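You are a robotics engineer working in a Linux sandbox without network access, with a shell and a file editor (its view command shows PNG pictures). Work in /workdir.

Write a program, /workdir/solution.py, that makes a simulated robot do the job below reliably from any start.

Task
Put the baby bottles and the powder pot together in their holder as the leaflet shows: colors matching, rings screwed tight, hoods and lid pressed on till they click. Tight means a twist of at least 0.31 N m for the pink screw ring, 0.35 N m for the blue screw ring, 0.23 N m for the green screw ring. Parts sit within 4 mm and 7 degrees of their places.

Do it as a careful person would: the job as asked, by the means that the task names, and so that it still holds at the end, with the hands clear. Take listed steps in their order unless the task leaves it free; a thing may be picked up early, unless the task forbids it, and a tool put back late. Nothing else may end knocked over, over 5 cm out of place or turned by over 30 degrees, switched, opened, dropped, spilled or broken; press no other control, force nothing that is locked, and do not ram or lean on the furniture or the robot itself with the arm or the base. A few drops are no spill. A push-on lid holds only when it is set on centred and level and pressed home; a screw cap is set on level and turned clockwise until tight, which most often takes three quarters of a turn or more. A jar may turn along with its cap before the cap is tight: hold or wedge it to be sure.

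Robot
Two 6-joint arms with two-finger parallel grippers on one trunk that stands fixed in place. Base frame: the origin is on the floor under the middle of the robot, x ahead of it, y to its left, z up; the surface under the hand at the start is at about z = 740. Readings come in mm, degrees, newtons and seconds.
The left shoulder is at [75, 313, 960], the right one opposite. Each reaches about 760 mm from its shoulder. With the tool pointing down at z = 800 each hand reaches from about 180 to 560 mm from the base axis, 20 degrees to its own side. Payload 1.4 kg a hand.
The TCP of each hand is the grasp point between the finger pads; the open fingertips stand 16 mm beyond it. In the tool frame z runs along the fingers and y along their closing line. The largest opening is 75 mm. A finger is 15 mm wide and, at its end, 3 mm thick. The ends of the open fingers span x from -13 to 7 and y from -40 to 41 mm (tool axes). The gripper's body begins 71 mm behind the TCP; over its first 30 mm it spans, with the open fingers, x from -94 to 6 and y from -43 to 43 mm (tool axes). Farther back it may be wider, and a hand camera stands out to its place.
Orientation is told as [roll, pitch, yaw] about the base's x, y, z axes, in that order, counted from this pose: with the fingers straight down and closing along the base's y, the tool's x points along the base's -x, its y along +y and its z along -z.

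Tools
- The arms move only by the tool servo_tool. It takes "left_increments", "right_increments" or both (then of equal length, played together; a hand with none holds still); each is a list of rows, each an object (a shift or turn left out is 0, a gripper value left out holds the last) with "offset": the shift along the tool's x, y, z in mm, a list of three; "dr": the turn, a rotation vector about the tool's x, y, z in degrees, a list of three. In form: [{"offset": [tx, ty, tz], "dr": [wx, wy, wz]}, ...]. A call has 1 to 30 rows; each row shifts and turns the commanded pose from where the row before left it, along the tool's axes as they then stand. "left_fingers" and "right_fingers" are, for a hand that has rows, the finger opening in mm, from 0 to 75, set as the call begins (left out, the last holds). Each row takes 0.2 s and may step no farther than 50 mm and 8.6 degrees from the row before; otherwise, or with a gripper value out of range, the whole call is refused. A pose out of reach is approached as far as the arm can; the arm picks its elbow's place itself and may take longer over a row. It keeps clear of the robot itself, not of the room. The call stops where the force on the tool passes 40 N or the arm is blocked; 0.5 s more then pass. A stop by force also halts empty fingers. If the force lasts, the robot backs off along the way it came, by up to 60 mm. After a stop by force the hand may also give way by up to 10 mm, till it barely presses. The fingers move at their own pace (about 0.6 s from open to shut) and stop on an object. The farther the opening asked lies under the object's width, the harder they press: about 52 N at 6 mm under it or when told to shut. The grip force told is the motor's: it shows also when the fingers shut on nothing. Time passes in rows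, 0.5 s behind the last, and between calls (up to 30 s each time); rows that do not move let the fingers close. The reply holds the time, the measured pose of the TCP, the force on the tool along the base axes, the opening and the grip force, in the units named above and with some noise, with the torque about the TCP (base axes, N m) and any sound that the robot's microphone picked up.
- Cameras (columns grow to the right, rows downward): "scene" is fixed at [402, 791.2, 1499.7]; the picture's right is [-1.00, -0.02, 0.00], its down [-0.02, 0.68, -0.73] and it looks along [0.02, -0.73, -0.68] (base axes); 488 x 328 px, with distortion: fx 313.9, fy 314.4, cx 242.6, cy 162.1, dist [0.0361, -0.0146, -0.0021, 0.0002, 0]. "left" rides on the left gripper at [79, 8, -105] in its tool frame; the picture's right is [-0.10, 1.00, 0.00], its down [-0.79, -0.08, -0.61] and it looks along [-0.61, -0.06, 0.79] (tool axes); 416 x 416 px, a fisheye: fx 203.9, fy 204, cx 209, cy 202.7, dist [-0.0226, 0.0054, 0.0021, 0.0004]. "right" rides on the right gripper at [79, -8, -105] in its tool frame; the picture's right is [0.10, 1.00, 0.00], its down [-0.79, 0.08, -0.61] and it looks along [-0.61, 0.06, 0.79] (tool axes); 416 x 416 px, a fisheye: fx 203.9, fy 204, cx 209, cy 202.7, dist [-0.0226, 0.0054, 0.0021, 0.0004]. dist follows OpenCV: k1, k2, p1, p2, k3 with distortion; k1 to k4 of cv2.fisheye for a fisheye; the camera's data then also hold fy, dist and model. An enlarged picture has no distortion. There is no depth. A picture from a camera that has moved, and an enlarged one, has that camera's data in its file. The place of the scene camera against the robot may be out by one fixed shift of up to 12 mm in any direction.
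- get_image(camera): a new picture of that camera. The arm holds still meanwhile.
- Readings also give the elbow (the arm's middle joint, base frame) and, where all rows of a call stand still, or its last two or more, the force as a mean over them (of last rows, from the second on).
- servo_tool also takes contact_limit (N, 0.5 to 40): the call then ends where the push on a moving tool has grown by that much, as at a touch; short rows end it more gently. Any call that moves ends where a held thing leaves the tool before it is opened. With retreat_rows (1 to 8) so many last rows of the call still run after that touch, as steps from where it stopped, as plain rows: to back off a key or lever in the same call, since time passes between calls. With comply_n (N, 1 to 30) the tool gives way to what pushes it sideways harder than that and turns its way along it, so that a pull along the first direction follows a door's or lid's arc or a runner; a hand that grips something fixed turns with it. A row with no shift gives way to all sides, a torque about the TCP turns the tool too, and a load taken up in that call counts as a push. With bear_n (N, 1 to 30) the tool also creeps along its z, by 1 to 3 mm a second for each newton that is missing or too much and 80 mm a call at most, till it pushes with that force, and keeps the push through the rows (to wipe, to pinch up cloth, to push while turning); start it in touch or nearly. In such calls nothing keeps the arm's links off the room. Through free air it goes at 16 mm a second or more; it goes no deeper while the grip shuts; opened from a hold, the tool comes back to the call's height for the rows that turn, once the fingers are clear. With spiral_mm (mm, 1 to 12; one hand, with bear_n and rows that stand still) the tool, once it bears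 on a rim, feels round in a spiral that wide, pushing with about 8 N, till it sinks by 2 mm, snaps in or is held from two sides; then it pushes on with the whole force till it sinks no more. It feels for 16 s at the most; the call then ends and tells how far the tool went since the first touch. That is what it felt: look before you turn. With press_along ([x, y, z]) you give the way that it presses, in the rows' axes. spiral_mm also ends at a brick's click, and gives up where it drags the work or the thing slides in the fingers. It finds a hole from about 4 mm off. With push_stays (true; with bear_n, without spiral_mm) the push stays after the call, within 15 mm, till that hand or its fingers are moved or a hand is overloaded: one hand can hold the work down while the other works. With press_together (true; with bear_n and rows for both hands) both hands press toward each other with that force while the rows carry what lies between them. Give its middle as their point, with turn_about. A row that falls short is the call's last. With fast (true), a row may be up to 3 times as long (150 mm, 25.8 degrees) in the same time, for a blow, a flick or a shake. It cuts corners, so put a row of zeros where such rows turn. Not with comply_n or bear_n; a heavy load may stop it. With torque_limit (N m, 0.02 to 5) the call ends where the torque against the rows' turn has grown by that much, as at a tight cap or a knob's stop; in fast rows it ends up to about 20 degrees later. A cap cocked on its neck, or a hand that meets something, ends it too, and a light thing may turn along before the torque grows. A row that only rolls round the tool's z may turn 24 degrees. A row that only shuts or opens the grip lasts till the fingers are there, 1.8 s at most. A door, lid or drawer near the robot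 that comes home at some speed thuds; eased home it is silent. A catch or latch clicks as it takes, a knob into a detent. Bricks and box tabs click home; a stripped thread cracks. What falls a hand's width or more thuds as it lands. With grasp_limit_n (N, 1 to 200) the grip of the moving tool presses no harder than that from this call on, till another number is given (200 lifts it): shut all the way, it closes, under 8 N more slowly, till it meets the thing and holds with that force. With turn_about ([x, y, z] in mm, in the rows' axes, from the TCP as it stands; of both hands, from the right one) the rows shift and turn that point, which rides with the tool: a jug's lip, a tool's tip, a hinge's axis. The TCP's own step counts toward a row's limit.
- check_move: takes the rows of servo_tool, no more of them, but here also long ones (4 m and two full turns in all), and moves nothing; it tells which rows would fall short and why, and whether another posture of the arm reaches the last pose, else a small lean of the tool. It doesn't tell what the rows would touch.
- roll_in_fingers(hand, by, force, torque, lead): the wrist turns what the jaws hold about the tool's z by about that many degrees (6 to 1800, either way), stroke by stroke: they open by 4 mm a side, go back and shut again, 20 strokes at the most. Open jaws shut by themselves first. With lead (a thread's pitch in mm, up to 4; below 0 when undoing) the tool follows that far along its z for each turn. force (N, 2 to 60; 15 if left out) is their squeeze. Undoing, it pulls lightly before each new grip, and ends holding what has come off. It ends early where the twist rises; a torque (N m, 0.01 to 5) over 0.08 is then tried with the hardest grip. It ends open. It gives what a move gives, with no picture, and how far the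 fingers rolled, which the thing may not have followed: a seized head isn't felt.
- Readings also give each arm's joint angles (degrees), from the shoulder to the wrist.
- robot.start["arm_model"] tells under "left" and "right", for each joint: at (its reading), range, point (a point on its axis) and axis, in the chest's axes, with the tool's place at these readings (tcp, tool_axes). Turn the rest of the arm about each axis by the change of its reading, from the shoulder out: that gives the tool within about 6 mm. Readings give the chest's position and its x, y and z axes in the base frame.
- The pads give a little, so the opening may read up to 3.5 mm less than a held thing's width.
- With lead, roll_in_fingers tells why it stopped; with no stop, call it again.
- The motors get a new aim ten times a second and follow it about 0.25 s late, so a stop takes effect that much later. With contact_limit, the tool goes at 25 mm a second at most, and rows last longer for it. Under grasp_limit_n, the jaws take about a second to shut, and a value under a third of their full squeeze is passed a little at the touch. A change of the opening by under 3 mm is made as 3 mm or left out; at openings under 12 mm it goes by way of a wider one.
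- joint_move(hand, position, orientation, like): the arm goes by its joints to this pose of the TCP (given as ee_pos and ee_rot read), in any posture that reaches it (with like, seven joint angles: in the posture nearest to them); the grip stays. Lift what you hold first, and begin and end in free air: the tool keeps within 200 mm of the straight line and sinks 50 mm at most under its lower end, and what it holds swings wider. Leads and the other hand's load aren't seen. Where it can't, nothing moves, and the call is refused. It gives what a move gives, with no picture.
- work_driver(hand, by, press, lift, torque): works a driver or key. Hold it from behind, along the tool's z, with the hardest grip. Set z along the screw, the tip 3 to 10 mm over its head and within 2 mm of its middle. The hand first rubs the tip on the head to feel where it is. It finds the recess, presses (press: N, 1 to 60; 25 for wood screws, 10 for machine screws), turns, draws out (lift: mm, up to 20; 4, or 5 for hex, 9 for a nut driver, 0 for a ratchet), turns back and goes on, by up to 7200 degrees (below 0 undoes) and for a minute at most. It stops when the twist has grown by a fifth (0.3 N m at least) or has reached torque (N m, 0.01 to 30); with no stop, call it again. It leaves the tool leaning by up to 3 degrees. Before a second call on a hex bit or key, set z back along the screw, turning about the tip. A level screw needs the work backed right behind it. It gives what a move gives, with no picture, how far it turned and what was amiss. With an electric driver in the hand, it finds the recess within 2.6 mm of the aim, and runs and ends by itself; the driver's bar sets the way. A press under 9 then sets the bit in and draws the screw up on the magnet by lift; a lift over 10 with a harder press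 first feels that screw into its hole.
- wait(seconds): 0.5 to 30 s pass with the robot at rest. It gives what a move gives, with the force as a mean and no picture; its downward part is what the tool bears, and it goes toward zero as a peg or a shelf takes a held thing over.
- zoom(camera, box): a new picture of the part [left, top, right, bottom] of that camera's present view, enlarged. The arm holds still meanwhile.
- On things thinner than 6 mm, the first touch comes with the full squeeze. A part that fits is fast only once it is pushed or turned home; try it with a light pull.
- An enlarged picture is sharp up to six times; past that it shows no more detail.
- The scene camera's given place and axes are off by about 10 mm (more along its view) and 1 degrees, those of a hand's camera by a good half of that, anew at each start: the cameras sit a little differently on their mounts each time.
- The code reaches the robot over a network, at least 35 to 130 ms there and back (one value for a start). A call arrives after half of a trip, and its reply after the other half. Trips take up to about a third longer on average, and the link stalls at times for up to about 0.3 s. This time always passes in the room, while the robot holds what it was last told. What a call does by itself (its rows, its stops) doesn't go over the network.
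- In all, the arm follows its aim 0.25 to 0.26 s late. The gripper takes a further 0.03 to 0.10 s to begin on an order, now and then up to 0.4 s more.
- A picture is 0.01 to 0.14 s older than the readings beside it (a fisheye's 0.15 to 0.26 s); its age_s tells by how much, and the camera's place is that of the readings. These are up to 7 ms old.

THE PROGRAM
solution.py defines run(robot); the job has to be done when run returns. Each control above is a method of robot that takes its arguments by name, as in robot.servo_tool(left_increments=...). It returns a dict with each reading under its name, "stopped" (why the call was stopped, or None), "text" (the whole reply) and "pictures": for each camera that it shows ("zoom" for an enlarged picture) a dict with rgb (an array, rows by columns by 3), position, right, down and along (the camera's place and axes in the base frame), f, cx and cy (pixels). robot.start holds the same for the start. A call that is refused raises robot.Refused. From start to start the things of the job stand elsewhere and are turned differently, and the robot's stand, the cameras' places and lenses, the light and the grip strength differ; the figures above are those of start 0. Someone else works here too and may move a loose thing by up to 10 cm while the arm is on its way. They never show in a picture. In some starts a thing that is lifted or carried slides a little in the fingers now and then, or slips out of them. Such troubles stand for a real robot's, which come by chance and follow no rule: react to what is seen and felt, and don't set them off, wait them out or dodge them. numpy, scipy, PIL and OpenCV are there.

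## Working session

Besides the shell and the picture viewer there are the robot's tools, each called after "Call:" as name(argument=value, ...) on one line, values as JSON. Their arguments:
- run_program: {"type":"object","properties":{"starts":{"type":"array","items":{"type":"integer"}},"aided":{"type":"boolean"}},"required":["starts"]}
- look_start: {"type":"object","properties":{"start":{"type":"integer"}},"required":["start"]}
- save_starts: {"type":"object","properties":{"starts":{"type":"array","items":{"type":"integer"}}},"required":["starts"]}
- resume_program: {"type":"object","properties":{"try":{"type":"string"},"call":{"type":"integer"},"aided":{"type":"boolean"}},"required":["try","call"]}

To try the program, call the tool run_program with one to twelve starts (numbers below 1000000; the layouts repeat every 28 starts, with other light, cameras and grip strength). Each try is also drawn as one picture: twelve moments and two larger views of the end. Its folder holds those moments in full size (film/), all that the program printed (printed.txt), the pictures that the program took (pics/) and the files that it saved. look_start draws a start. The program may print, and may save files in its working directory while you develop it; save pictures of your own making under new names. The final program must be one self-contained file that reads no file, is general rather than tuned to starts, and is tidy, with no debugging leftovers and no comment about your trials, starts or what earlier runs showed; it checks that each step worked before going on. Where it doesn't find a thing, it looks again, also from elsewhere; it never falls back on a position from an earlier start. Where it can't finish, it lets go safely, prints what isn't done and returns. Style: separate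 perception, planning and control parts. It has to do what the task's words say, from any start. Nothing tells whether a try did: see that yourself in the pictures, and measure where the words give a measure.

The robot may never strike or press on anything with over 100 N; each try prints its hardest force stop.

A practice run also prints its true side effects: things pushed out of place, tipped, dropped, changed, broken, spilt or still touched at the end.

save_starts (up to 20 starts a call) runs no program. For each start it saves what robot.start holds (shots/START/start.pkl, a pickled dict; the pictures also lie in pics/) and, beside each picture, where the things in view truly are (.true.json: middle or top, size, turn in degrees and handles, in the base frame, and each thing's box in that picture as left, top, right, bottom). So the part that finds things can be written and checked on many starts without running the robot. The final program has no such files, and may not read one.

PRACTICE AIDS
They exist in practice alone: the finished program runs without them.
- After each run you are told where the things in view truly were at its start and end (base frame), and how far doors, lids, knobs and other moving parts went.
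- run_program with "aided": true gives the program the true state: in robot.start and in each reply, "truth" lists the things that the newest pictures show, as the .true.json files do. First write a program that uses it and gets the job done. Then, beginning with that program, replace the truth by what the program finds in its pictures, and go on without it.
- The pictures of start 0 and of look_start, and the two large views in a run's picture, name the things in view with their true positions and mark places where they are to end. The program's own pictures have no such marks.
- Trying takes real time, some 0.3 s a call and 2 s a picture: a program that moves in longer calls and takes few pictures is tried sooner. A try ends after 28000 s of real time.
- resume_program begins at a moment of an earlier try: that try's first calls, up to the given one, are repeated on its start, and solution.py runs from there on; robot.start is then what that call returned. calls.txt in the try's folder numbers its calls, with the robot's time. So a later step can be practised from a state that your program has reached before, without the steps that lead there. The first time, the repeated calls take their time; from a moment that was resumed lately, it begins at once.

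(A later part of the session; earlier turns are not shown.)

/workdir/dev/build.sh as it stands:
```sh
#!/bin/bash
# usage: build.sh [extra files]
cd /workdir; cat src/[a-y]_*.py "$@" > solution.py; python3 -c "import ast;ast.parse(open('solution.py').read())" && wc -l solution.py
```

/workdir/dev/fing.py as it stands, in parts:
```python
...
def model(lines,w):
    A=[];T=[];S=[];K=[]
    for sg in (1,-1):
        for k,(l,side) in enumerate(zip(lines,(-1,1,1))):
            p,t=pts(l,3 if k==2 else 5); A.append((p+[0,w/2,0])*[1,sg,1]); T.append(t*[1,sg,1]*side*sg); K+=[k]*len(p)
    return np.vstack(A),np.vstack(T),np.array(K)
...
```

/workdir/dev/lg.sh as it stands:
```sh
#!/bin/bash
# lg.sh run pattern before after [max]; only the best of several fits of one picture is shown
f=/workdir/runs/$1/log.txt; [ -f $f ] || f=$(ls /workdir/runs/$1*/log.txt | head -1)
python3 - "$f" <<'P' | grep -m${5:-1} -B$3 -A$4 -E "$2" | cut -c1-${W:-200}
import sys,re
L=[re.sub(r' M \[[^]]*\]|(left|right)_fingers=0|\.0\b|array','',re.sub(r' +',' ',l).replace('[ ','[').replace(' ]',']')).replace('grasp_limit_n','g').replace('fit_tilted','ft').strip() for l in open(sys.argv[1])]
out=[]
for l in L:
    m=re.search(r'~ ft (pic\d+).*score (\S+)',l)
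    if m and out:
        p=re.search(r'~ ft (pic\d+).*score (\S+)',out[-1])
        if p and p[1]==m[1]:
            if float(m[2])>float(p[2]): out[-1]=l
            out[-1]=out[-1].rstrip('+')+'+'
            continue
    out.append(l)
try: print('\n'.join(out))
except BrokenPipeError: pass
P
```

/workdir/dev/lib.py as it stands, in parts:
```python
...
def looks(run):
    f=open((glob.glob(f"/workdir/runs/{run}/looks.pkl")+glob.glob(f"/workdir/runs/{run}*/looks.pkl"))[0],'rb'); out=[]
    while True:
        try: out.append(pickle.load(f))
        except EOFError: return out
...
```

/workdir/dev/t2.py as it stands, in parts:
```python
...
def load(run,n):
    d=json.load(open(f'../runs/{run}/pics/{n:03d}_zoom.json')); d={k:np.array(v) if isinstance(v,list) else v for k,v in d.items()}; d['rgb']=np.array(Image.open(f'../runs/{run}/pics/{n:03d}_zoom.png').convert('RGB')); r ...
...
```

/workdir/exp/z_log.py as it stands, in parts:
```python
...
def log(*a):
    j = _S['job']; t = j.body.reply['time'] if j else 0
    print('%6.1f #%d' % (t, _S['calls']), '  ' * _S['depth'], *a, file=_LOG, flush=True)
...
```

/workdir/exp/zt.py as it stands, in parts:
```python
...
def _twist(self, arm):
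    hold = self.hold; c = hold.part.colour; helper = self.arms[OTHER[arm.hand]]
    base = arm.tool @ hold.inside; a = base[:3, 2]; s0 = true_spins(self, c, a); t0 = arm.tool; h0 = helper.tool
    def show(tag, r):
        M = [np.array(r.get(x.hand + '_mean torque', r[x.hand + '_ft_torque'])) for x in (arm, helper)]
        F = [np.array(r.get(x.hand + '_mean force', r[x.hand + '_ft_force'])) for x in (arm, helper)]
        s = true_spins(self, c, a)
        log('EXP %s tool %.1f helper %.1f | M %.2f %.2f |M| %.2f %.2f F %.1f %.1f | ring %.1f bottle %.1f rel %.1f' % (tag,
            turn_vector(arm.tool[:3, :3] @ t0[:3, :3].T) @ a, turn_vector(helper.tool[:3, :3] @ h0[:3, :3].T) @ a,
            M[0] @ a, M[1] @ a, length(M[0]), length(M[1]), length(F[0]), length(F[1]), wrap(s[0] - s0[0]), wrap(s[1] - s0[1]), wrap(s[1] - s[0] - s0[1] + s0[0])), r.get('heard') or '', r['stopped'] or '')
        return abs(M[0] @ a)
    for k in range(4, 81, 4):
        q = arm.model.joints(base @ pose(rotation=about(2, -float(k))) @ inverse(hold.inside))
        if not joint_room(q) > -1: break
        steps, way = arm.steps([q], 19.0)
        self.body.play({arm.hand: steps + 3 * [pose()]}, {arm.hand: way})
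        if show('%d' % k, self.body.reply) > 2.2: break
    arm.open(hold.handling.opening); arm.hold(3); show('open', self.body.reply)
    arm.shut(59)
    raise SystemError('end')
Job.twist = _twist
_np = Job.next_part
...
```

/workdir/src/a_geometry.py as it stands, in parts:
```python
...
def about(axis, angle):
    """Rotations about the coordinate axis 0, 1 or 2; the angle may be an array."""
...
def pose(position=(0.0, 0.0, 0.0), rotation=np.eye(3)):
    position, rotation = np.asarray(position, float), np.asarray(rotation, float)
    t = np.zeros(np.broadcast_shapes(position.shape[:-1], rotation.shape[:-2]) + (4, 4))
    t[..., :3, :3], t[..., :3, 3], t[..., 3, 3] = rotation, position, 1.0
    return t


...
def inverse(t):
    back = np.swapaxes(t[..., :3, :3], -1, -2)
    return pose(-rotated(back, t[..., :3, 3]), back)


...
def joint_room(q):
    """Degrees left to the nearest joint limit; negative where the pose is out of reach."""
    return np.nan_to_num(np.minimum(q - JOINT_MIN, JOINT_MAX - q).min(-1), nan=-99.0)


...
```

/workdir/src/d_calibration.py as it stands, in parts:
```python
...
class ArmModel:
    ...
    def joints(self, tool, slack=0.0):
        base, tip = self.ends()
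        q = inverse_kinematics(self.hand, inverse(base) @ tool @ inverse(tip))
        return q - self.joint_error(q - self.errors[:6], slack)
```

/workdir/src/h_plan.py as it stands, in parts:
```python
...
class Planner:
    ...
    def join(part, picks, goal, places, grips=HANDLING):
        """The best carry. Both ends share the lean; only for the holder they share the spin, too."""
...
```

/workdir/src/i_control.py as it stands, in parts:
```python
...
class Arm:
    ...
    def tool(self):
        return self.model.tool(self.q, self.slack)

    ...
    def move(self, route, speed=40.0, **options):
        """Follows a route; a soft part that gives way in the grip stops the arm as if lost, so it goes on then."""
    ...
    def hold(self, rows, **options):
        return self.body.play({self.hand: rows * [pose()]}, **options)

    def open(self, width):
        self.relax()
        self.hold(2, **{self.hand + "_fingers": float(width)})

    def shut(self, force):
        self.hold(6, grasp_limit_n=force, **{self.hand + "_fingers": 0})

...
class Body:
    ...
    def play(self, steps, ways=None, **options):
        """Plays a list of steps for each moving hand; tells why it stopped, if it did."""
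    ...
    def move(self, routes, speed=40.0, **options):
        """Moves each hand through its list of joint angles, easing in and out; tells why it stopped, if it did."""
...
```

```bash
cd /workdir; for r in 046_start20 046_start4; do grep -h "EXP" runs/$r/log.txt | sed 's/  */ /g' | cut -c1-170; tail -n 32 runs/$r/log.txt | grep -v "File\|~~\|^ *[a-z{]" | tail -4 | sed 's/  */ /g' | cut -c1-200; done
```

```text
 345.2 #188 EXP 4 tool -0.5 helper -0.3 | M 0.48 -0.39 |M| 0.48 0.40 F 0.5 1.0 | ring 0.0 bottle 0.0 rel 0.0 
 347.4 #190 EXP 8 tool -1.5 helper -1.0 | M 0.88 -0.86 |M| 0.88 0.86 F 1.3 1.2 | ring -1.3 bottle -1.0 rel 0.3 
 349.8 #192 EXP 12 tool -5.2 helper -1.2 | M 0.95 -0.87 |M| 0.96 0.87 F 1.3 1.7 | ring -4.0 bottle -4.0 rel -0.0 
 352.3 #194 EXP 16 tool -10.4 helper -1.3 | M 0.77 -0.79 |M| 0.77 0.79 F 1.7 1.0 | ring -9.4 bottle -9.7 rel -0.3 
 354.5 #196 EXP 20 tool -15.8 helper -1.3 | M 0.51 -0.51 |M| 0.51 0.51 F 1.2 1.1 | ring -14.9 bottle -15.0 rel -0.1 
 356.7 #198 EXP 24 tool -20.7 helper -1.1 | M 0.43 -0.43 |M| 0.43 0.44 F 1.9 0.5 | ring -20.4 bottle -20.0 rel 0.4 
 359.0 #200 EXP 28 tool -21.9 helper -1.2 | M 0.82 -0.76 |M| 0.82 0.76 F 1.3 1.3 | ring -21.8 bottle -21.6 rel 0.2 
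 361.4 #202 EXP 32 tool -24.3 helper -1.5 | M 1.08 -1.02 |M| 1.08 1.02 F 0.4 1.5 | ring -23.2 bottle -24.0 rel -0.8 
 363.8 #204 EXP 36 tool -28.2 helper -2.0 | M 1.11 -1.05 |M| 1.11 1.05 F 1.7 1.0 | ring -27.3 bottle -27.9 rel -0.5 
 366.2 #206 EXP 40 tool -33.6 helper -2.0 | M 0.91 -0.88 |M| 0.92 0.88 F 1.0 1.4 | ring -32.8 bottle -33.1 rel -0.3 
 368.7 #208 EXP 44 tool -39.4 helper -1.9 | M 0.59 -0.57 |M| 0.60 0.58 F 1.3 1.1 | ring -39.4 bottle -39.0 rel 0.5 
 370.9 #210 EXP 48 tool -44.7 helper -1.4 | M 0.44 -0.49 |M| 0.45 0.49 F 0.6 0.9 | ring -45.9 bottle -44.0 rel 1.9 
 373.1 #212 EXP 52 tool -47.4 helper -1.4 | M 0.60 -0.59 |M| 0.61 0.59 F 1.4 0.8 | ring -48.4 bottle -46.9 rel 1.5 
 375.4 #214 EXP 56 tool -49.4 helper -1.4 | M 0.92 -0.77 |M| 0.92 0.78 F 1.5 1.1 | ring -49.6 bottle -48.4 rel 1.2 
 377.8 #216 EXP 60 tool -52.6 helper -1.7 | M 1.08 -0.96 |M| 1.08 0.96 F 1.4 1.3 | ring -53.2 bottle -51.3 rel 1.9 
 380.2 #218 EXP 64 tool -58.3 helper -1.7 | M 0.74 -0.74 |M| 0.75 0.75 F 1.3 1.3 | ring -59.0 bottle -57.3 rel 1.7 
 382.6 #220 EXP 68 tool -65.6 helper -1.3 | M 0.36 -0.36 |M| 0.38 0.37 F 1.5 1.1 | ring -67.5 bottle -64.4 rel 3.1 
 384.9 #222 EXP 72 tool -68.6 helper -1.3 | M 0.54 -0.46 |M| 0.55 0.47 F 2.3 1.4 | ring -70.5 bottle -66.9 rel 3.6 
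 387.1 #224 EXP 76 tool -71.7 helper -1.4 | M 0.57 -0.60 |M| 0.59 0.62 F 2.0 1.4 | ring -73.4 bottle -70.3 rel 3.1 
 388.8 #226 EXP 80 tool -79.2 helper -0.8 | M 0.00 -0.11 |M| 0.13 0.11 F 3.3 2.7 | ring -82.5 bottle -77.5 rel 4.9 stopped in row 7 (left hand): the held thing left the t
 391.9 #230 EXP open tool -79.2 helper -0.8 | M 0.01 -0.00 |M| 0.06 0.04 F 0.5 0.2 | ring -2.6 bottle -113.8 rel -111.2 
 394.1 #231 . r 6 grasp_limit_n=59 right_fingers=0 T[328.2 14.2 908.8] yaw -45 lean -2 F [0.12, 0.14, 0.14] M [-0.02, -0.03, 0.0] w 0.0 
Traceback (most recent call last):
SystemError: end
 316.0 #170 EXP 4 tool -0.6 helper -0.3 | M 0.50 -0.40 |M| 0.50 0.42 F 1.1 0.6 | ring 0.0 bottle 0.0 rel 0.0 
 318.4 #172 EXP 8 tool -1.5 helper -0.9 | M 0.99 -0.92 |M| 1.00 0.93 F 0.8 2.2 | ring -0.9 bottle 0.0 rel 0.9 
 321.0 #174 EXP 12 tool -5.1 helper -1.2 | M 1.03 -0.94 |M| 1.03 0.94 F 1.1 1.7 | ring -4.5 bottle -4.2 rel 0.3 
 323.5 #176 EXP 16 tool -9.9 helper -1.2 | M 0.90 -0.83 |M| 0.90 0.84 F 2.1 2.0 | ring -9.2 bottle -8.4 rel 0.8 
 326.1 #178 EXP 20 tool -16.4 helper -1.3 | M 0.54 -0.54 |M| 0.54 0.55 F 1.1 1.4 | ring -16.3 bottle -15.2 rel 1.0 
 328.5 #180 EXP 24 tool -18.9 helper -1.3 | M 0.73 -0.65 |M| 0.73 0.65 F 0.7 1.8 | ring -18.4 bottle -17.9 rel 0.5 
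 330.8 #182 EXP 28 tool -20.2 helper -1.5 | M 1.12 -1.03 |M| 1.12 1.03 F 1.9 1.9 | ring -19.5 bottle -19.3 rel 0.2 
 333.4 #184 EXP 32 tool -22.7 helper -2.1 | M 1.36 -1.28 |M| 1.36 1.28 F 2.6 2.1 | ring -21.7 bottle -20.6 rel 1.1 
 336.4 #186 EXP 36 tool -26.6 helper -2.2 | M 1.34 -1.29 |M| 1.34 1.29 F 0.8 2.3 | ring -25.1 bottle -24.5 rel 0.6 
 339.4 #188 EXP 40 tool -33.6 helper -2.1 | M 0.96 -0.86 |M| 0.96 0.87 F 1.4 1.2 | ring -32.3 bottle -31.9 rel 0.4 
 342.0 #190 EXP 44 tool -39.8 helper -1.9 | M 0.59 -0.57 |M| 0.61 0.58 F 1.4 1.6 | ring -38.7 bottle -40.1 rel -1.4 
 344.4 #192 EXP 48 tool -42.4 helper -1.8 | M 0.84 -0.78 |M| 0.85 0.79 F 1.9 1.5 | ring -41.3 bottle -42.3 rel -1.0 
 346.9 #194 EXP 52 tool -45.5 helper -1.8 | M 0.88 -0.82 |M| 0.90 0.83 F 2.1 1.5 | ring -43.9 bottle -45.5 rel -1.5 
 349.5 #196 EXP 56 tool -47.9 helper -1.9 | M 1.10 -1.07 |M| 1.11 1.07 F 1.4 2.0 | ring -46.6 bottle -47.5 rel -0.9 
 352.1 #198 EXP 60 tool -50.3 helper -2.3 | M 1.34 -1.31 |M| 1.34 1.31 F 3.0 2.2 | ring -49.4 bottle -49.5 rel -0.2 
 355.0 #200 EXP 64 tool -57.7 helper -2.3 | M 0.94 -0.89 |M| 0.94 0.89 F 0.8 1.6 | ring -56.3 bottle -57.2 rel -0.9 
 357.6 #202 EXP 68 tool -63.9 helper -1.8 | M 0.58 -0.62 |M| 0.59 0.62 F 1.3 1.5 | ring -63.3 bottle -63.3 rel -0.0 
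 360.0 #204 EXP 72 tool -66.3 helper -1.8 | M 0.80 -0.75 |M| 0.81 0.75 F 1.8 1.9 | ring -66.1 bottle -65.8 rel 0.2 
 362.6 #206 EXP 76 tool -69.8 helper -1.7 | M 0.92 -0.87 |M| 0.93 0.88 F 1.9 1.9 | ring -70.3 bottle -69.9 rel 0.4 
 365.7 #208 EXP 80 tool -80.2 helper -0.4 | M 0.04 -0.06 |M| 0.19 0.06 F 3.1 2.6 | ring -83.8 bottle -80.5 rel 3.3 stopped in row 9 (left hand): the held thing left the t
 369.1 #212 EXP open tool -80.3 helper -0.3 | M 0.01 0.01 |M| 0.03 0.04 F 0.3 0.2 | ring 122.3 bottle -175.8 rel 61.9 
 371.9 #213 . r 6 grasp_limit_n=59 right_fingers=0 T[326.3 -62.8 913.2] yaw -56 lean -6 F [-0.47, -0.44, -0.14] M [-0.01, 0.0, -0.02] w 0.0 
Traceback (most recent call last):
SystemError: end
```

View /workdir/runs/046_start20/film.png

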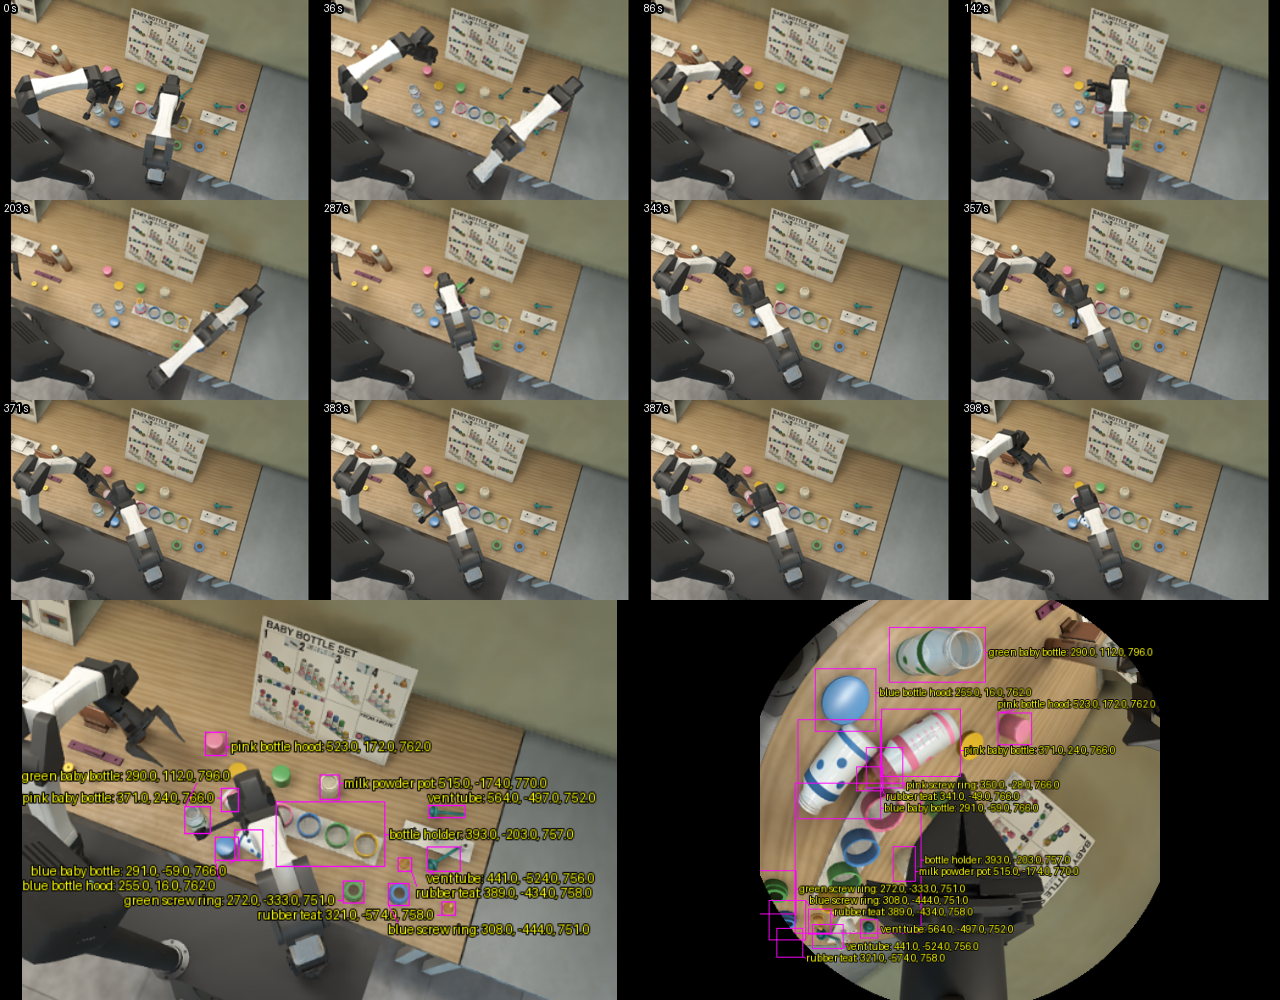

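```bash
cd /workdir && cat > dev/rel2.py <<'E'
import sys,pickle,glob
for pat in sys.argv[1:]:
  for run in sorted(glob.glob(f'/workdir/runs/{pat}')):
    try: f=open(f'{run}/looks.pkl','rb')
    except Exception: continue
    L=[]
    while True:
        try: l=pickle.load(f); L.append((l['n'],l['truth']))
        except Exception: break
    for c in ('pink','blue','green'):
        out=[];last=None;first=None
        for n,T in L:
            d={t['name']:t for t in T or []}; r,b=d.get(c+' screw ring'),d.get(c+' baby bottle')
            if r and b and 54<r['centre'][2]-b['centre'][2]<66 and abs(r['centre'][0]-b['centre'][0])<6 and r['tilt']<5:
                v=(b['yaw']-r['yaw'])%360; dz=r['centre'][2]-b['centre'][2]
                if first is None: first=v
                if last is None or abs(v-last)>1.5: out.append('%d(z%d)@p%d'%((v-first)%360,dz,n)); last=v
        if out: print(run.split('/')[-1],c,'first',first,' '.join(out))
E
python3 dev/rel2.py '03[5-9]*' '04*' | cut -c1-170
```

```text
035_start2 pink first 84.0 0(z62)@p204
035_start2 blue first 136.0 0(z62)@p196 237(z56)@p199
035_start2 green first 32.0 0(z62)@p188 236(z56)@p191 234(z56)@p199
035_start20 pink first 58.0 0(z62)@p112
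035_start20 blue first 187.0 0(z62)@p96 240(z56)@p99 237(z56)@p148
035_start20 green first 174.0 0(z62)@p104 235(z56)@p107 233(z56)@p163
035_start3 pink first 90.0 0(z62)@p148 243(z56)@p151
035_start3 green first 192.0 0(z62)@p140 238(z56)@p143
035_start8 pink first 198.0 0(z62)@p107 231(z56)@p110
037_start2 pink first 69.0 0(z62)@p120 243(z56)@p123 246(z56)@p125 244(z56)@p150
037_start2 blue first 116.0 0(z62)@p112 244(z56)@p115 241(z56)@p123 225(z56)@p125 216(z56)@p128
037_start2 green first 19.0 0(z62)@p104 244(z56)@p107 242(z56)@p115
037_start20 pink first 52.0 0(z62)@p139 239(z56)@p142 237(z56)@p160 235(z56)@p163 221(z56)@p189 223(z56)@p195
037_start20 blue first 189.0 0(z62)@p119 242(z56)@p122 244(z56)@p125 240(z56)@p142
037_start20 green first 170.0 0(z62)@p130 245(z56)@p133 242(z56)@p203
037_start8 pink first 214.0 0(z62)@p145 2(z62)@p160 356(z62)@p241
039_start20 green first 183.0 0(z62)@p61
040_start20 green first 181.0 0(z62)@p50
041_start20 green first 173.0 0(z62)@p51
042_start20 green first 172.0 0(z62)@p47 226(z56)@p50
043_start1 pink first 347.0 0(z62)@p108 246(z56)@p111
043_start1 blue first 37.0 0(z62)@p127 247(z56)@p130
043_start1 green first 144.0 0(z62)@p116 236(z56)@p119 243(z56)@p121
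043_start3 pink first 101.0 0(z62)@p139 242(z56)@p142 244(z56)@p144
043_start3 green first 188.0 0(z62)@p131 236(z56)@p134 234(z56)@p159
043_start4 pink first 356.0 0(z62)@p139
043_start4 blue first 83.0 0(z62)@p120 243(z56)@p123 246(z56)@p125
043_start4 green first 92.0 0(z62)@p130 243(z56)@p133
044_start1 pink first 348.0 0(z62)@p104 230(z56)@p107
044_start2 green first 27.0 0(z62)@p108 232(z56)@p111
044_start20 blue first 189.0 0(z62)@p93 230(z56)@p96
044_start4 blue first 74.0 0(z62)@p120 231(z56)@p123
045_start2 pink first 82.0 0(z62)@p175 231(z56)@p178
045_start2 blue first 137.0 0(z62)@p158 231(z56)@p161
045_start2 green first 26.0 0(z62)@p141 232(z56)@p144
045_start20 pink first 67.0 0(z62)@p131 231(z56)@p134
045_start20 blue first 190.0 0(z62)@p97 232(z56)@p100
045_start20 green first 182.0 0(z62)@p114 231(z56)@p117
045_start4 pink first 355.0 0(z62)@p131 233(z56)@p134 230(z56)@p167 232(z56)@p297
045_start4 blue first 79.0 0(z62)@p97 230(z56)@p100
045_start4 green first 98.0 0(z62)@p114 233(z56)@p117
046_start20 pink first 62.0 0(z62)@p51 231(z56)@p54
046_start4 blue first 69.0 0(z62)@p47 230(z56)@p50
```

```bash
cd /workdir && ls runs | tr '\n' ' '; echo; for r in 039_start20 040_start20 041_start20 042_start20; do echo == $r; grep -h "TRUE\|torque" runs/$r/log.txt | sed 's/  */ /g' | cut -c1-150 | head -24; done
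```

```text
002_start1 004_start1 005_start20 006_start1 007_start20 008_start2 008_start20 008_start8 009_start20 009_start8 011_start0 011_start11 011_start2 011_start20 011_start24 011_start7 011_start8 011_start9 012_start20 013_start20 014_start20 015_start20 016_start20 017_start20 018_start20 019_start20 020_start20 021_start20 022_start20 023_start1 023_start10 023_start12 023_start13 023_start14 023_start15 023_start3 023_start4 023_start5 023_start6 024_start16 024_start17 024_start18 024_start19 024_start21 024_start22 024_start23 024_start25 024_start26 024_start27 025_start20 026_start20 027_start20 028_start20 029_start20 030_start20 031_start20 032_start2 032_start20 032_start8 033_start8 034_start8 035_start2 035_start20 035_start3 035_start8 036_start2 037_start2 037_start20 037_start8 038_start20 039_start20 040_start20 041_start20 042_start20 043_start1 043_start3 043_start4 043_start5 044_start1 044_start2 044_start20 044_start4 045_start1 045_start2 045_start20 045_start4 046_start20 046_start4 
== 039_start20
== 040_start20
== 041_start20
 465.3 #289 . r 30 torque_limit=0.35 T[410.6 -43.6 949.6] yaw -85 lean 1 F [1.9, 0.6, 0.4] M [-0.03, 0.03, 0.03] w 0.0 
== 042_start20
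 415.2 #240 . r 30 torque_limit=0.35 T[380.5 -55.9 944.8] yaw 17 lean -2 F [0.2, 0.7, -0.9] M [0.12, 0.15, 0.03] w 50.9 stopped in row 9 (right hand):
```

```bash
cd /workdir && W=210 dev/lg.sh 046_start20 "screw_down" 0 24 2>/dev/null | cut -c1-120; grep -h "bear_n=16" runs/046_start20/log.txt | sed 's/  */ /g' | cut -c1-150; ls exp
```

```text
226.4 #137 screw_down pink ring@[388.6 -86.4 864.3]/0
233.9 #141 ~ ft pic53 pink ring@[385. -86.8 872.1]/0 d[-0.4 -0.3 3.8] score 0.91 [pink screw ring [389, -84, 866] yaw 15
239.9 #144 . r 6 g=45  T[385.5 -87.7 866.3] yaw 150 lean 0 F [-0.56, -0.33, 0.78] w 51.2
246.3 #145 . r 29 bear_n=16 T[386.4 -86.5 862.5] yaw -28 lean 1 F [0.3, -1.4, 17] w 50.9
256.2 #149 . r 6 g=45  T[384.4 -86. 865.7] yaw 150 lean 0 F [1, 1.12, 0.11] w 51.2
262.7 #150 . r 30 bear_n=16 T[388. -87.6 861.9] yaw -29 lean 1 F [1.3, -1.5, 17.6] w 51.2
273 #154 . r 6 g=45  T[384.4 -86.5 866.4] yaw 150 lean 0 F [1.12, 1.06, 0.13] w 51.2
279.4 #155 . r 29 bear_n=16 T[386. -86.5 862.8] yaw -29 lean 1 F [1.7, -0.1, 17.4] w 51.2
289.5 #159 . r 6 g=45  T[384.6 -85.8 867.] yaw 150 lean 0 F [1.3, 0.94, 0.25] w 51.2
295.9 #160 . r 29 bear_n=16 T[386.4 -87. 864.8] yaw -28 lean 1 F [1.7, -1.3, 19.5] w 51.2
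305.8 #164 . r 6 g=45  T[383.7 -86.2 867.4] yaw 150 lean 0 F [1.49, 1.15, -0.13] w 51.2
312.4 #165 . r 30 bear_n=16 T[386.7 -86.9 865.5] yaw -28 lean 1 F [0.8, -2, 16] w 51.2
315.9 #168 === step, cpu 80
315.9 #168 tighten pink feeder@[385.4 -86.5 856.]/0
315.9 #168 take R Carry(right pink feeder@[385.4 -86.5 856.]/0 lean 2 -> seat [385. -87. 856.] lean 2 cost 0)
320 #172 ~ judge pic55 Sight 0.78 pink feeder@[386.9 -85.7 858.2]/0 d[1. 0.2 2.2] [pink screw ring [391, -84, 860] yaw -
322.8 #173 centre [-1.5 1. -1.1] -> [-1.5 1. -1.1] 0
324.7 #174 . r 6 g=59  T[387.6 -87. 865.8] yaw 29 lean 2 F [0.3, 0.05, 1.21] w 50.6
326.5 #175 take -> True
326.5 #175 look_at_held R
326.5 #176 ~ ft pic56 pink feeder@[388.6 -85.5 923.6]/1 d[0.4 0.5 -0.4] score 0.84 [pink screw ring [394, -84, 926] yaw 
326.5 #176 look_at_held -> None inside [4.4 1.5 115.9] axis [-4. -1. -100.]
331.4 #177 look_at_held R
331.4 #178 ~ ft pic57 pink feeder@[338.7 36.5 925.2]/44 d[-0. -0.1 0.] score 0.85 [pink screw ring [340, 35, 926] yaw -2
331.4 #178 look_at_held -> None inside [4.5 1.5 115.8] axis [-4. -1. -100.]
 246.3 #145 . r 29 bear_n=16 T[386.4 -86.5 862.5] yaw -28 lean 1 F [0.3, -1.4, 17.0] M [-0.47, 0.2, 0.03] w 50.9 
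 262.7 #150 . r 30 bear_n=16 T[388. -87.6 861.9] yaw -29 lean 1 F [1.3, -1.5, 17.6] M [-0.52, 0.21, 0.0] w 51.2 
 279.4 #155 . r 29 bear_n=16 T[386. -86.5 862.8] yaw -29 lean 1 F [1.7, -0.1, 17.4] M [-0.42, 0.25, 0.04] w 51.2 
 295.9 #160 . r 29 bear_n=16 T[386.4 -87. 864.8] yaw -28 lean 1 F [1.7, -1.3, 19.5] M [-0.48, 0.4, 0.07] w 51.2 
 312.4 #165 . r 30 bear_n=16 T[386.7 -86.9 865.5] yaw -28 lean 1 F [0.8, -2.0, 16.0] M [-0.58, 0.24, 0.1] w 51.2 
common.py
e1.py
e2.py
e3.py
e4.py
e5.py
e6.py
fr.py
p1.py
p2.py
p3.py
p4.py
z_log.py
zcheck.py
zring.py
zstrip.py
zt.py
zz.py
```

```bash
cd /workdir && for r in 038_start20 039_start20 040_start20 041_start20 042_start20; do echo == $r; tail -n 30 runs/$r/printed.txt | cut -c1-150 | head -22; done; echo; grep -h "TRUE" runs/043_start1/log.txt | sed 's/  */ /g' | cut -c1-75 | head -20;  grep -h " torque " runs/043_start1/log.txt | sed 's/  */ /g' | cut -c1-75 | head -16
```

```text
== 038_start20
it is not where it was seen before
it is not where it was seen before
it is not where it was seen before
it does not sit right
the hand does not get to it
the hand does not get to it
it does not sit right
it is not where it was seen before
Traceback (most recent call last):
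  File "solution.py", line 2622, in run
    try: job.assemble()
         ~~~~~~~~~~~~^^
  File "solution.py", line 2682, in _assemble
    try: self.tighten(part)
         ~~~~~~~~~~~~^^^^^^
  File "solution.py", line 2522, in g
    try: r = f(self, *a, **k)
             ~^^^^^^^^^^^^^^^
  File "solution.py", line 2340, in tighten
    hand, stroke, *_ = self.planner.stroke(ring)
                       ~~~~~~~~~~~~~~~~~~~^^^^^^
  File "solution.py", line 1722, in stroke
== 039_start20
pecial = {x: (np.round(v, 2) ) for x, v in k.items() if not x.endswith(('increments','along'))}
                   ~~~~~~~~^^^^^^
    return _wrapfunc(a, 'round', decimals=decimals, out=out)
    return _wrapit(obj, method, *args, **kwds)
    result = getattr(arr, method)(*args, **kwds)
numpy._core._exceptions._UFuncOutputCastingError: Cannot cast ufunc 'multiply' output from dtype('float64') to dtype('bool') with casting rule 'same_k

Not done: yellow lid, green hood, pink hood, blue ring, green ring, teal vent, pink ring, cream pot, amber teat, amber teat, teal vent, pink bottle, b
time 310 calls 177 cpu 54
== 040_start20
cw3 t335 M 0.15 F [-2. -2. 18.] rel 60.0 H -89.0 tilt 14 []
cw3 t337 M 0.34 F [-1. -2. 18.] rel 61.0 H -89.0 tilt 14 []
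cw3 t338 M 0.43 F [-2. -3. 24.] rel 62.0 H -90.0 tilt 14 []
cw3 t340 M 0.44 F [-0. -1. 17.] rel 64.0 H -90.0 tilt 14 []
cw3 t341 M 0.60 F [ 1. -3. 24.] rel 66.0 H -90.0 tilt 14 []
cw3 t342 M 0.53 F [-0. -2. 19.] rel 67.0 H -91.0 tilt 13 []
cw3 t344 M 0.69 F [-2. -4. 25.] rel 69.0 H -91.0 tilt 13 []
cw3 t345 M 0.66 F [-0. -3. 24.] rel 72.0 H -91.0 tilt 13 []
cw3 t346 M 0.62 F [-1. -5. 27.] rel 73.0 H -92.0 tilt 13 []
cw3 t348 M 0.58 F [ 1. -4. 24.] rel 75.0 H -92.0 tilt 12 []
cw3 t349 M 0.50 F [ 0.  1. 15.] rel 75.0 H -92.0 tilt 11 []
cw3 t351 M 0.34 F [ 2. -0. 17.] rel 76.0 H -93.0 tilt 10 []
cw3 t352 M 0.06 F [ 1. -1. 16.] rel 76.0 H -92.0 tilt 10 []
cw3 t354 M 0.03 F [-1. -2. 14.] rel 76.0 H -92.0 tilt 10 []
cw3 t355 M 0.11 F [-1. -4. 19.] rel 75.0 H -92.0 tilt 10 []
wait t364 M 0.08 F [-0. -1. 13.] rel 73.0 H -92.0 tilt 10 []
wait t372 M 0.02 F [-1. -2. 18.] rel 71.0 H -92.0 tilt 9 []
wait t381 M -0.06 F [ 1. -1. 16.] rel 69.0 H -92.0 tilt 9 []
ccw4 t382 M -0.07 F [ 1. -3. 16.] rel 69.0 H -92.0 tilt 10 []
ccw4 t384 M -0.04 F [-1. -3. 19.] rel 68.0 H -92.0 tilt 11 []
ccw4 t385 M -0.02 F [-0. -2. 18.] rel 67.0 H -92.0 tilt 11 []
ccw4 t386 M -0.11 F [-2. -1. 14.] rel 67.0 H -92.0 tilt 12 []
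== 041_start20
room 35.43114074275087
left 49.3
Not done: yellow lid, green hood, pink hood, green ring, blue ring, pink ring, teal vent, teal vent, amber teat, cream pot, pink bottle, blue hood, am
time 537 calls 347 cpu 61
== 042_start20
right q [32. 37. 63. 79. 89. 51.] [386. -63. 943.]
room 20.729091390196075
left 51.5
green ring: a call was refused (it found no way there; nothing moved)
withdraw: the left arm was stopped
green ring: the green ring is not where it was seen before
green ring: there is no way to take it
green ring: there is no way to take it
green ring: there is no way to take it
green ring: there is no way to take it
green ring: there is no way to take it
green ring: there is no way to take it
Not done: yellow lid, green hood, pink hood, blue ring, pink ring, teal vent, teal vent, cream pot, amber teat, amber teat, blue hood, pink bottle, bl
time 570 calls 320 cpu 94

 602.3 #362 TRUE before ring [309.0, 77.0, 860.0] tilt 0/0 rel 217.0 holder
 610.4 #367 TRUE ring [333.0, 75.0, 862.0] tilt 15/15 rel 219.0 holder [399
 612.0 #369 TRUE ring [333.0, 77.0, 862.0] tilt 15/15 rel 223.0 holder [399
 613.2 #371 TRUE ring [334.0, 78.0, 862.0] tilt 15/15 rel 223.0 holder [399
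 614.5 #373 TRUE ring [334.0, 79.0, 862.0] tilt 16/16 rel 225.0 holder [399
 615.7 #375 TRUE ring [335.0, 80.0, 862.0] tilt 16/16 rel 226.0 holder [399
 616.9 #377 TRUE ring [335.0, 81.0, 862.0] tilt 16/16 rel 227.0 holder [399
 618.1 #379 TRUE ring [335.0, 82.0, 862.0] tilt 16/16 rel 228.0 holder [400
 619.4 #381 TRUE ring [335.0, 83.0, 862.0] tilt 16/16 rel 229.0 holder [400
 620.6 #383 TRUE ring [336.0, 84.0, 862.0] tilt 16/16 rel 230.0 holder [400
 621.8 #385 TRUE ring [337.0, 86.0, 862.0] tilt 16/16 rel 230.0 holder [400
 623.0 #387 TRUE ring [337.0, 87.0, 862.0] tilt 17/17 rel 231.0 holder [400
 628.1 #391 TRUE after ring [309.0, 79.0, 860.0] tilt 0/0 rel 233.0 holder 
 751.3 #447 TRUE before ring [431.0, -24.0, 860.0] tilt 0/0 rel 17.0 holder
 759.4 #452 TRUE ring [447.0, -35.0, 862.0] tilt 12/12 rel 18.0 holder [401
 760.8 #454 TRUE ring [450.0, -32.0, 862.0] tilt 12/12 rel 19.0 holder [403
 762.0 #456 TRUE ring [451.0, -30.0, 862.0] tilt 12/12 rel 20.0 holder [404
 763.4 #458 TRUE ring [453.0, -27.0, 862.0] tilt 12/12 rel 19.0 holder [406
 764.8 #460 TRUE ring [454.0, -26.0, 862.0] tilt 12/12 rel 19.0 holder [408
 766.3 #462 TRUE ring [456.0, -23.0, 862.0] tilt 12/12 rel 20.0 holder [410
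 610.4 #366 torque 0.34 F [-1.63, -5.6, 24.64] tilt 16.0
 612.0 #368 torque 0.53 F [-0.07, -4.5, 25.1] tilt 16.3
 613.2 #370 torque 0.55 F [0.15, -4.79, 25.25] tilt 16.3
 614.5 #372 torque 0.59 F [-1.09, -6.06, 25.34] tilt 16.4
 615.7 #374 torque 0.59 F [0.06, -4.62, 25.67] tilt 16.4
 616.9 #376 torque 0.68 F [-0.82, -5.07, 25.68] tilt 16.5
 618.1 #378 torque 0.66 F [-0.23, -4.96, 25.47] tilt 16.4
 619.4 #380 torque 0.64 F [-1.22, -5.53, 26.13] tilt 16.4
 620.6 #382 torque 0.62 F [-1.34, -5.84, 25.06] tilt 16.4
 621.8 #384 torque 0.87 F [-0.74, -5.46, 25.79] tilt 16.5
 623.0 #386 torque 0.73 F [-0.33, -4.62, 25.5] tilt 16.4
 759.4 #451 torque 0.31 F [-3.59, -3.15, 24.91] tilt 15.6
 760.8 #453 torque 0.44 F [-4.41, -2.93, 25.63] tilt 16.3
 762.0 #455 torque 0.42 F [-4.96, -3.02, 24.84] tilt 16.6
 763.4 #457 torque 0.40 F [-5.23, -3.06, 24.59] tilt 17.0
 764.8 #459 torque 0.33 F [-3.85, -2.59, 24.76] tilt 17.6
```

```bash
cd /workdir && cut -c1-70 runs/040_start20/printed.txt | sed 's/  */ /g' | awk '{print $1,$2,$4,$(NF-5),$(NF-1)}' | head -120 | paste - - - - | cut -c1-150; cat exp/zring.py | head -50
```

```text
left [1.2, 0.0] [1.2, -80.	shut t287 -0.00 53.0 1	pushed t290 0.10 52.0 1	leant t292 0.26 53.0 16
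cw3 t294 0.26 55.0 16	cw3 t295 0.27 58.0 16	cw3 t296 0.41 61.0 16	cw3 t298 0.44 62.0 15
cw3 t299 0.50 65.0 15	wait t308 0.29 67.0 15	wait t316 0.21 67.0 15	wait t325 0.23 67.0 15
ccw3 t326 0.03 66.0 15	ccw3 t328 -0.14 66.0 15	ccw3 t329 -0.25 64.0 15	ccw3 t331 -0.33 63.0 15
ccw3 t332 -0.30 62.0 14	cw3 t334 -0.14 61.0 14	cw3 t335 0.15 60.0 14	cw3 t337 0.34 61.0 14
cw3 t338 0.43 62.0 14	cw3 t340 0.44 64.0 14	cw3 t341 0.60 66.0 14	cw3 t342 0.53 67.0 13
cw3 t344 0.69 69.0 13	cw3 t345 0.66 72.0 13	cw3 t346 0.62 73.0 13	cw3 t348 0.58 75.0 12
cw3 t349 0.50 75.0 11	cw3 t351 0.34 76.0 10	cw3 t352 0.06 76.0 10	cw3 t354 0.03 76.0 10
cw3 t355 0.11 75.0 10	wait t364 0.08 73.0 10	wait t372 0.02 71.0 9	wait t381 -0.06 69.0 9
ccw4 t382 -0.07 69.0 10	ccw4 t384 -0.04 68.0 11	ccw4 t385 -0.02 67.0 11	ccw4 t386 -0.11 67.0 12
ccw4 t388 -0.33 65.0 12	ccw4 t389 -0.42 62.0 13	ccw4 t391 -0.56 58.0 13	ccw4 t392 -0.45 54.0 14
ccw4 t394 -0.23 48.0 15	ccw4 t395 -0.25 42.0 15	Not done: lid, hood, ring,	time 395 246 time cpu

def _rel(job):
    T=job.body.call('get_image',camera='scene').get('truth'); d={t['name']:t for t in T}
    r,b,H=d.get('green screw ring'),d.get('green baby bottle'),d.get('bottle holder')
    return 'rel %s H %s tilt %s' % ((b['yaw']-r['yaw'])%360 if r and b else None, H and H['yaw'], b and b['tilt'])
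def _xtwist(self, arm, ring, axis, lean):
    left=self.arms['left']; out=open('ring.txt','w')
    def rel():
        T=self.body.call('get_image',camera='scene').get('truth'); d={t['name']:t for t in T}
        r,b=d.get('green screw ring'),d.get('green baby bottle')
        if not (r and b):
            T=self.body.call('get_image',camera='left').get('truth'); d={t['name']:t for t in T}; r,b=d.get('green screw ring'),d.get('green baby bottle')
        return '%.0f'%((b['yaw']-r['yaw'])%360) if r and b else '?'
    def say(): a,b=arm.reading('ft_torque')[2],left.reading('ft_torque')[2]; print('%s:%.2f/%.2f'%(rel(),a,-b)+'y%d'%heading(-arm.tool[:3,0])*(_S['calls']%6<2),end=' ',file=out,flush=True); return a
    def line(t): print('\n'+t,end=' ',file=out,flush=True)
    arm.shut(59); self.rise(arm,60)
    inside=inverse(arm.tool)@pose(shifted(ring.pose,60*Z)[:3,3]); lean0=np.degrees(np.arcsin(-arm.tool[2,0]))
    spot=np.array([385,-60,945.]); T=pose(spot,tool_rotation(-20,lean0))
    arm.line(shifted(arm.tool,(945-arm.tool[2,3])*Z)); arm.move([arm.model.joints(T)]); print('right q',arm.q.round(),arm.tool[:3,3].round())
    G=pose(arm.tool[:3,3]-[0,0,80],tool_rotation(-48,78))@pose(-1*Z); print('room',joint_room(left.model.joints(G)))
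    left.move([left.model.joints(G@pose(-75*Z))],left_fingers=75); left.line(G,speed=10); left.shut(200); print('left',left.opening)
    down=arm.tool[2,:3]
    def step(d): arm.swing(-d*down,np.zeros(3)); return say()
    def rest(n):
        arm.hold(3,right_fingers=66); line('open'); say()
        for i in range(n): self.body.call('wait',seconds=10); say()
        arm.shut(59)
    line('held'); say(); line('ccw')
    for i in range(10): step(-4)
    line('cw')
    for i in range(24):
        if step(3)>0.42: break
    rest(2); line('cw')
    for i in range(12):
        if step(2)>0.7: break
    line('hold')
    for i in range(2): self.body.call('wait',seconds=10); say()
    rest(3); line('ccw')
    for i in range(12): step(-3)
    line('limit'); s=self.body.play({'right':30*[pose(rotation=turn(-2.5*down))]},torque_limit=0.35); say(); print(s,file=out); arm.relax(); rest(1); line('cw')
    for i in range(14):
        if step(3)>1.6: break
    rest(2); print(self.body.sounds,file=out)
    raise SystemExit
_np=Job.next_part
def _next(self):
    well=self.planner.wells[2]
    for kind in ('bottle','vent','teat','ring'):
        if any(p.kind==kind and p.well is well and self.done(p) for p in self.parts): continue
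        return next((p for p in self.parts if p.kind==kind and (p.well is well or p.loose and p.suits(well) and self.planner.well_for(p) is well)),None)
```

```bash
cd /workdir && python3 - <<'E'
p='/workdir/exp/zt.py'; s=open(p).read()
a=s.index("    for k in range(4, 81, 4):"); b=s.index("Job.twist = _twist")
s=s[:a]+'''    K = [0.0]
    def go(tag, d, n, limit, **o):
        for _ in range(n):
            K[0] += d
            q = arm.model.joints(base @ pose(rotation=about(2, -K[0])) @ inverse(hold.inside))
            if not joint_room(q) > -1: log('EXP no room'); K[0] -= d; break
            steps, way = arm.steps([q], 19.0)
            if o: o['press_along'] = (-a @ arm.tool[:3, :3]).tolist()
            self.body.play({arm.hand: steps + 3 * [pose()]}, {arm.hand: way}, **o)
            if show('%s %d' % (tag, K[0]), self.body.reply) > limit: break
    def regrip(at, force):
        arm.open(hold.handling.opening); K[0] = at
        arm.move([arm.model.joints(base @ pose(rotation=about(2, -K[0])) @ inverse(hold.inside))], 30.0); arm.hold(3); show('open', self.body.reply)
        arm.shut(force); show('shut', self.body.reply)
    go('cw', 3, 3, 0.8)
    regrip(50, 59); go('ccw', -3, 12, 0.9); go('cw', 3, 18, 0.8)
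    regrip(20, 25); go('cw25', 3, 6, 0.8)
    regrip(20, 59); go('push', 3, 10, 0.8, bear_n=16)
    regrip(50, 59); go('ccw', -3, 10, 0.9); go('cw', 3, 14, 0.45)
    regrip(50, 59); go('ccw', -3, 8, 0.9)
    raise SystemError('end')
'''+s[b:]
open(p,'w').write(s)
E
dev/build.sh exp/z_log.py exp/zt.py
```

```text
2759 solution.py
```

Call:
run_program(starts=[4], aided=true)

```text
start 4: the program ran to its end; ended at 429 s after 265 calls; force stops 0; side effects: bb ring1 is still touched; picture: runs/047_start4/film.png
truly, at the start (base frame, mm): bottle holder middle [477.0, -186.0, 757.0], turned -91.0 degrees; pink baby bottle middle [608.0, 154.0, 796.0], turned -29.0 degrees; vent tube middle [564.0, -143.0, 752.0], turned 174.0 degrees; rubber teat middle [379.0, -110.0, 758.0], turned -137.0 degrees; blue baby bottle middle [638.0, -23.0, 796.0], turned -93.0 degrees; vent tube middle [394.0, -298.0, 752.0], turned -165.0 degrees; rubber teat middle [370.0, -428.0, 758.0], turned 66.0 degrees; green baby bottle middle [610.0, -211.0, 796.0], turned -175.0 degrees; vent tube middle [642.0, -580.0, 752.0], turned -95.0 degrees; rubber teat middle [370.0, -345.0, 758.0], turned -73.0 degrees; milk powder pot middle [333.0, -9.0, 770.0], turned 114.0 degrees; pink screw ring middle [623.0, -392.0, 751.0], turned -37.0 degrees; pink bottle hood middle [477.0, 99.0, 762.0], turned 62.0 degrees; blue screw ring middle [366.0, -532.0, 751.0], turned -170.0 degrees; blue bottle hood middle [540.0, 236.0, 762.0], turned 172.0 degrees; green screw ring middle [305.0, -274.0, 751.0], turned 86.0 degrees
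truly, at the end (base frame, mm): bottle holder middle [477.0, -186.0, 757.0], turned -91.0 degrees; pink baby bottle middle [608.0, 154.0, 796.0], turned -29.0 degrees; vent tube middle [564.0, -143.0, 752.0], turned 174.0 degrees; rubber teat middle [379.0, -110.0, 758.0], turned -137.0 degrees; blue baby bottle middle [372.0, -12.0, 874.0], turned -26.0 degrees; vent tube middle [362.0, -22.0, 889.0], turned -137.0 degrees; rubber teat middle [370.0, -428.0, 758.0], turned 66.0 degrees; green baby bottle middle [610.0, -211.0, 796.0], turned -175.0 degrees; vent tube middle [642.0, -580.0, 752.0], turned -95.0 degrees; rubber teat middle [338.0, -50.0, 934.0], turned -15.0 degrees; milk powder pot middle [333.0, -9.0, 770.0], turned 114.0 degrees; pink screw ring middle [623.0, -392.0, 751.0], turned -37.0 degrees; pink bottle hood middle [477.0, 99.0, 762.0], turned 62.0 degrees; blue screw ring middle [348.0, -39.0, 917.0], turned 39.0 degrees; blue bottle hood middle [540.0, 236.0, 762.0], turned 172.0 degrees; green screw ring middle [305.0, -274.0, 751.0], turned 86.0 degrees
Traceback (most recent call last):
  File "solution.py", line 2703, in run
    try: job.assemble()
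         ~~~~~~~~~~~~^^
  File "solution.py", line 2561, in assemble
    if not self.step():
           ~~~~~~~~~^^
  File "solution.py", line 2683, in _logged_step
    return _step(self)
  File "solution.py", line 2510, in step
    {"ring": self.screw_down, "feeder": self.tighten}.get(part.kind, self.press_home)(part)
    ~~~~~~~~~~~~~~~~~~~~~~~~~~~~~~~~~~~~~~~~~~~~~~~~~~~~~~~~~~~~~~~~~~~~~~~~~~~~~~~~~^^^^^^
  File "solution.py", line 2603, in g
    try: r = f(self, *a, **k)
             ~^^^^^^^^^^^^^^^
  File "solution.py", line 2438, in tighten
    if self.twist(arm):
       ~~~~~~~~~~^^^^^
  File "solution.py", line 2748, in _twist
    raise SystemError('end')
SystemError: end

Not done: yellow lid, pink hood, green hood, pink ring, green ring, amber teat, blue hood, teal vent, pink bottle, amber teat, teal vent, cream pot, green bottle, blue feeder
time 429 calls 265 cpu 79
```

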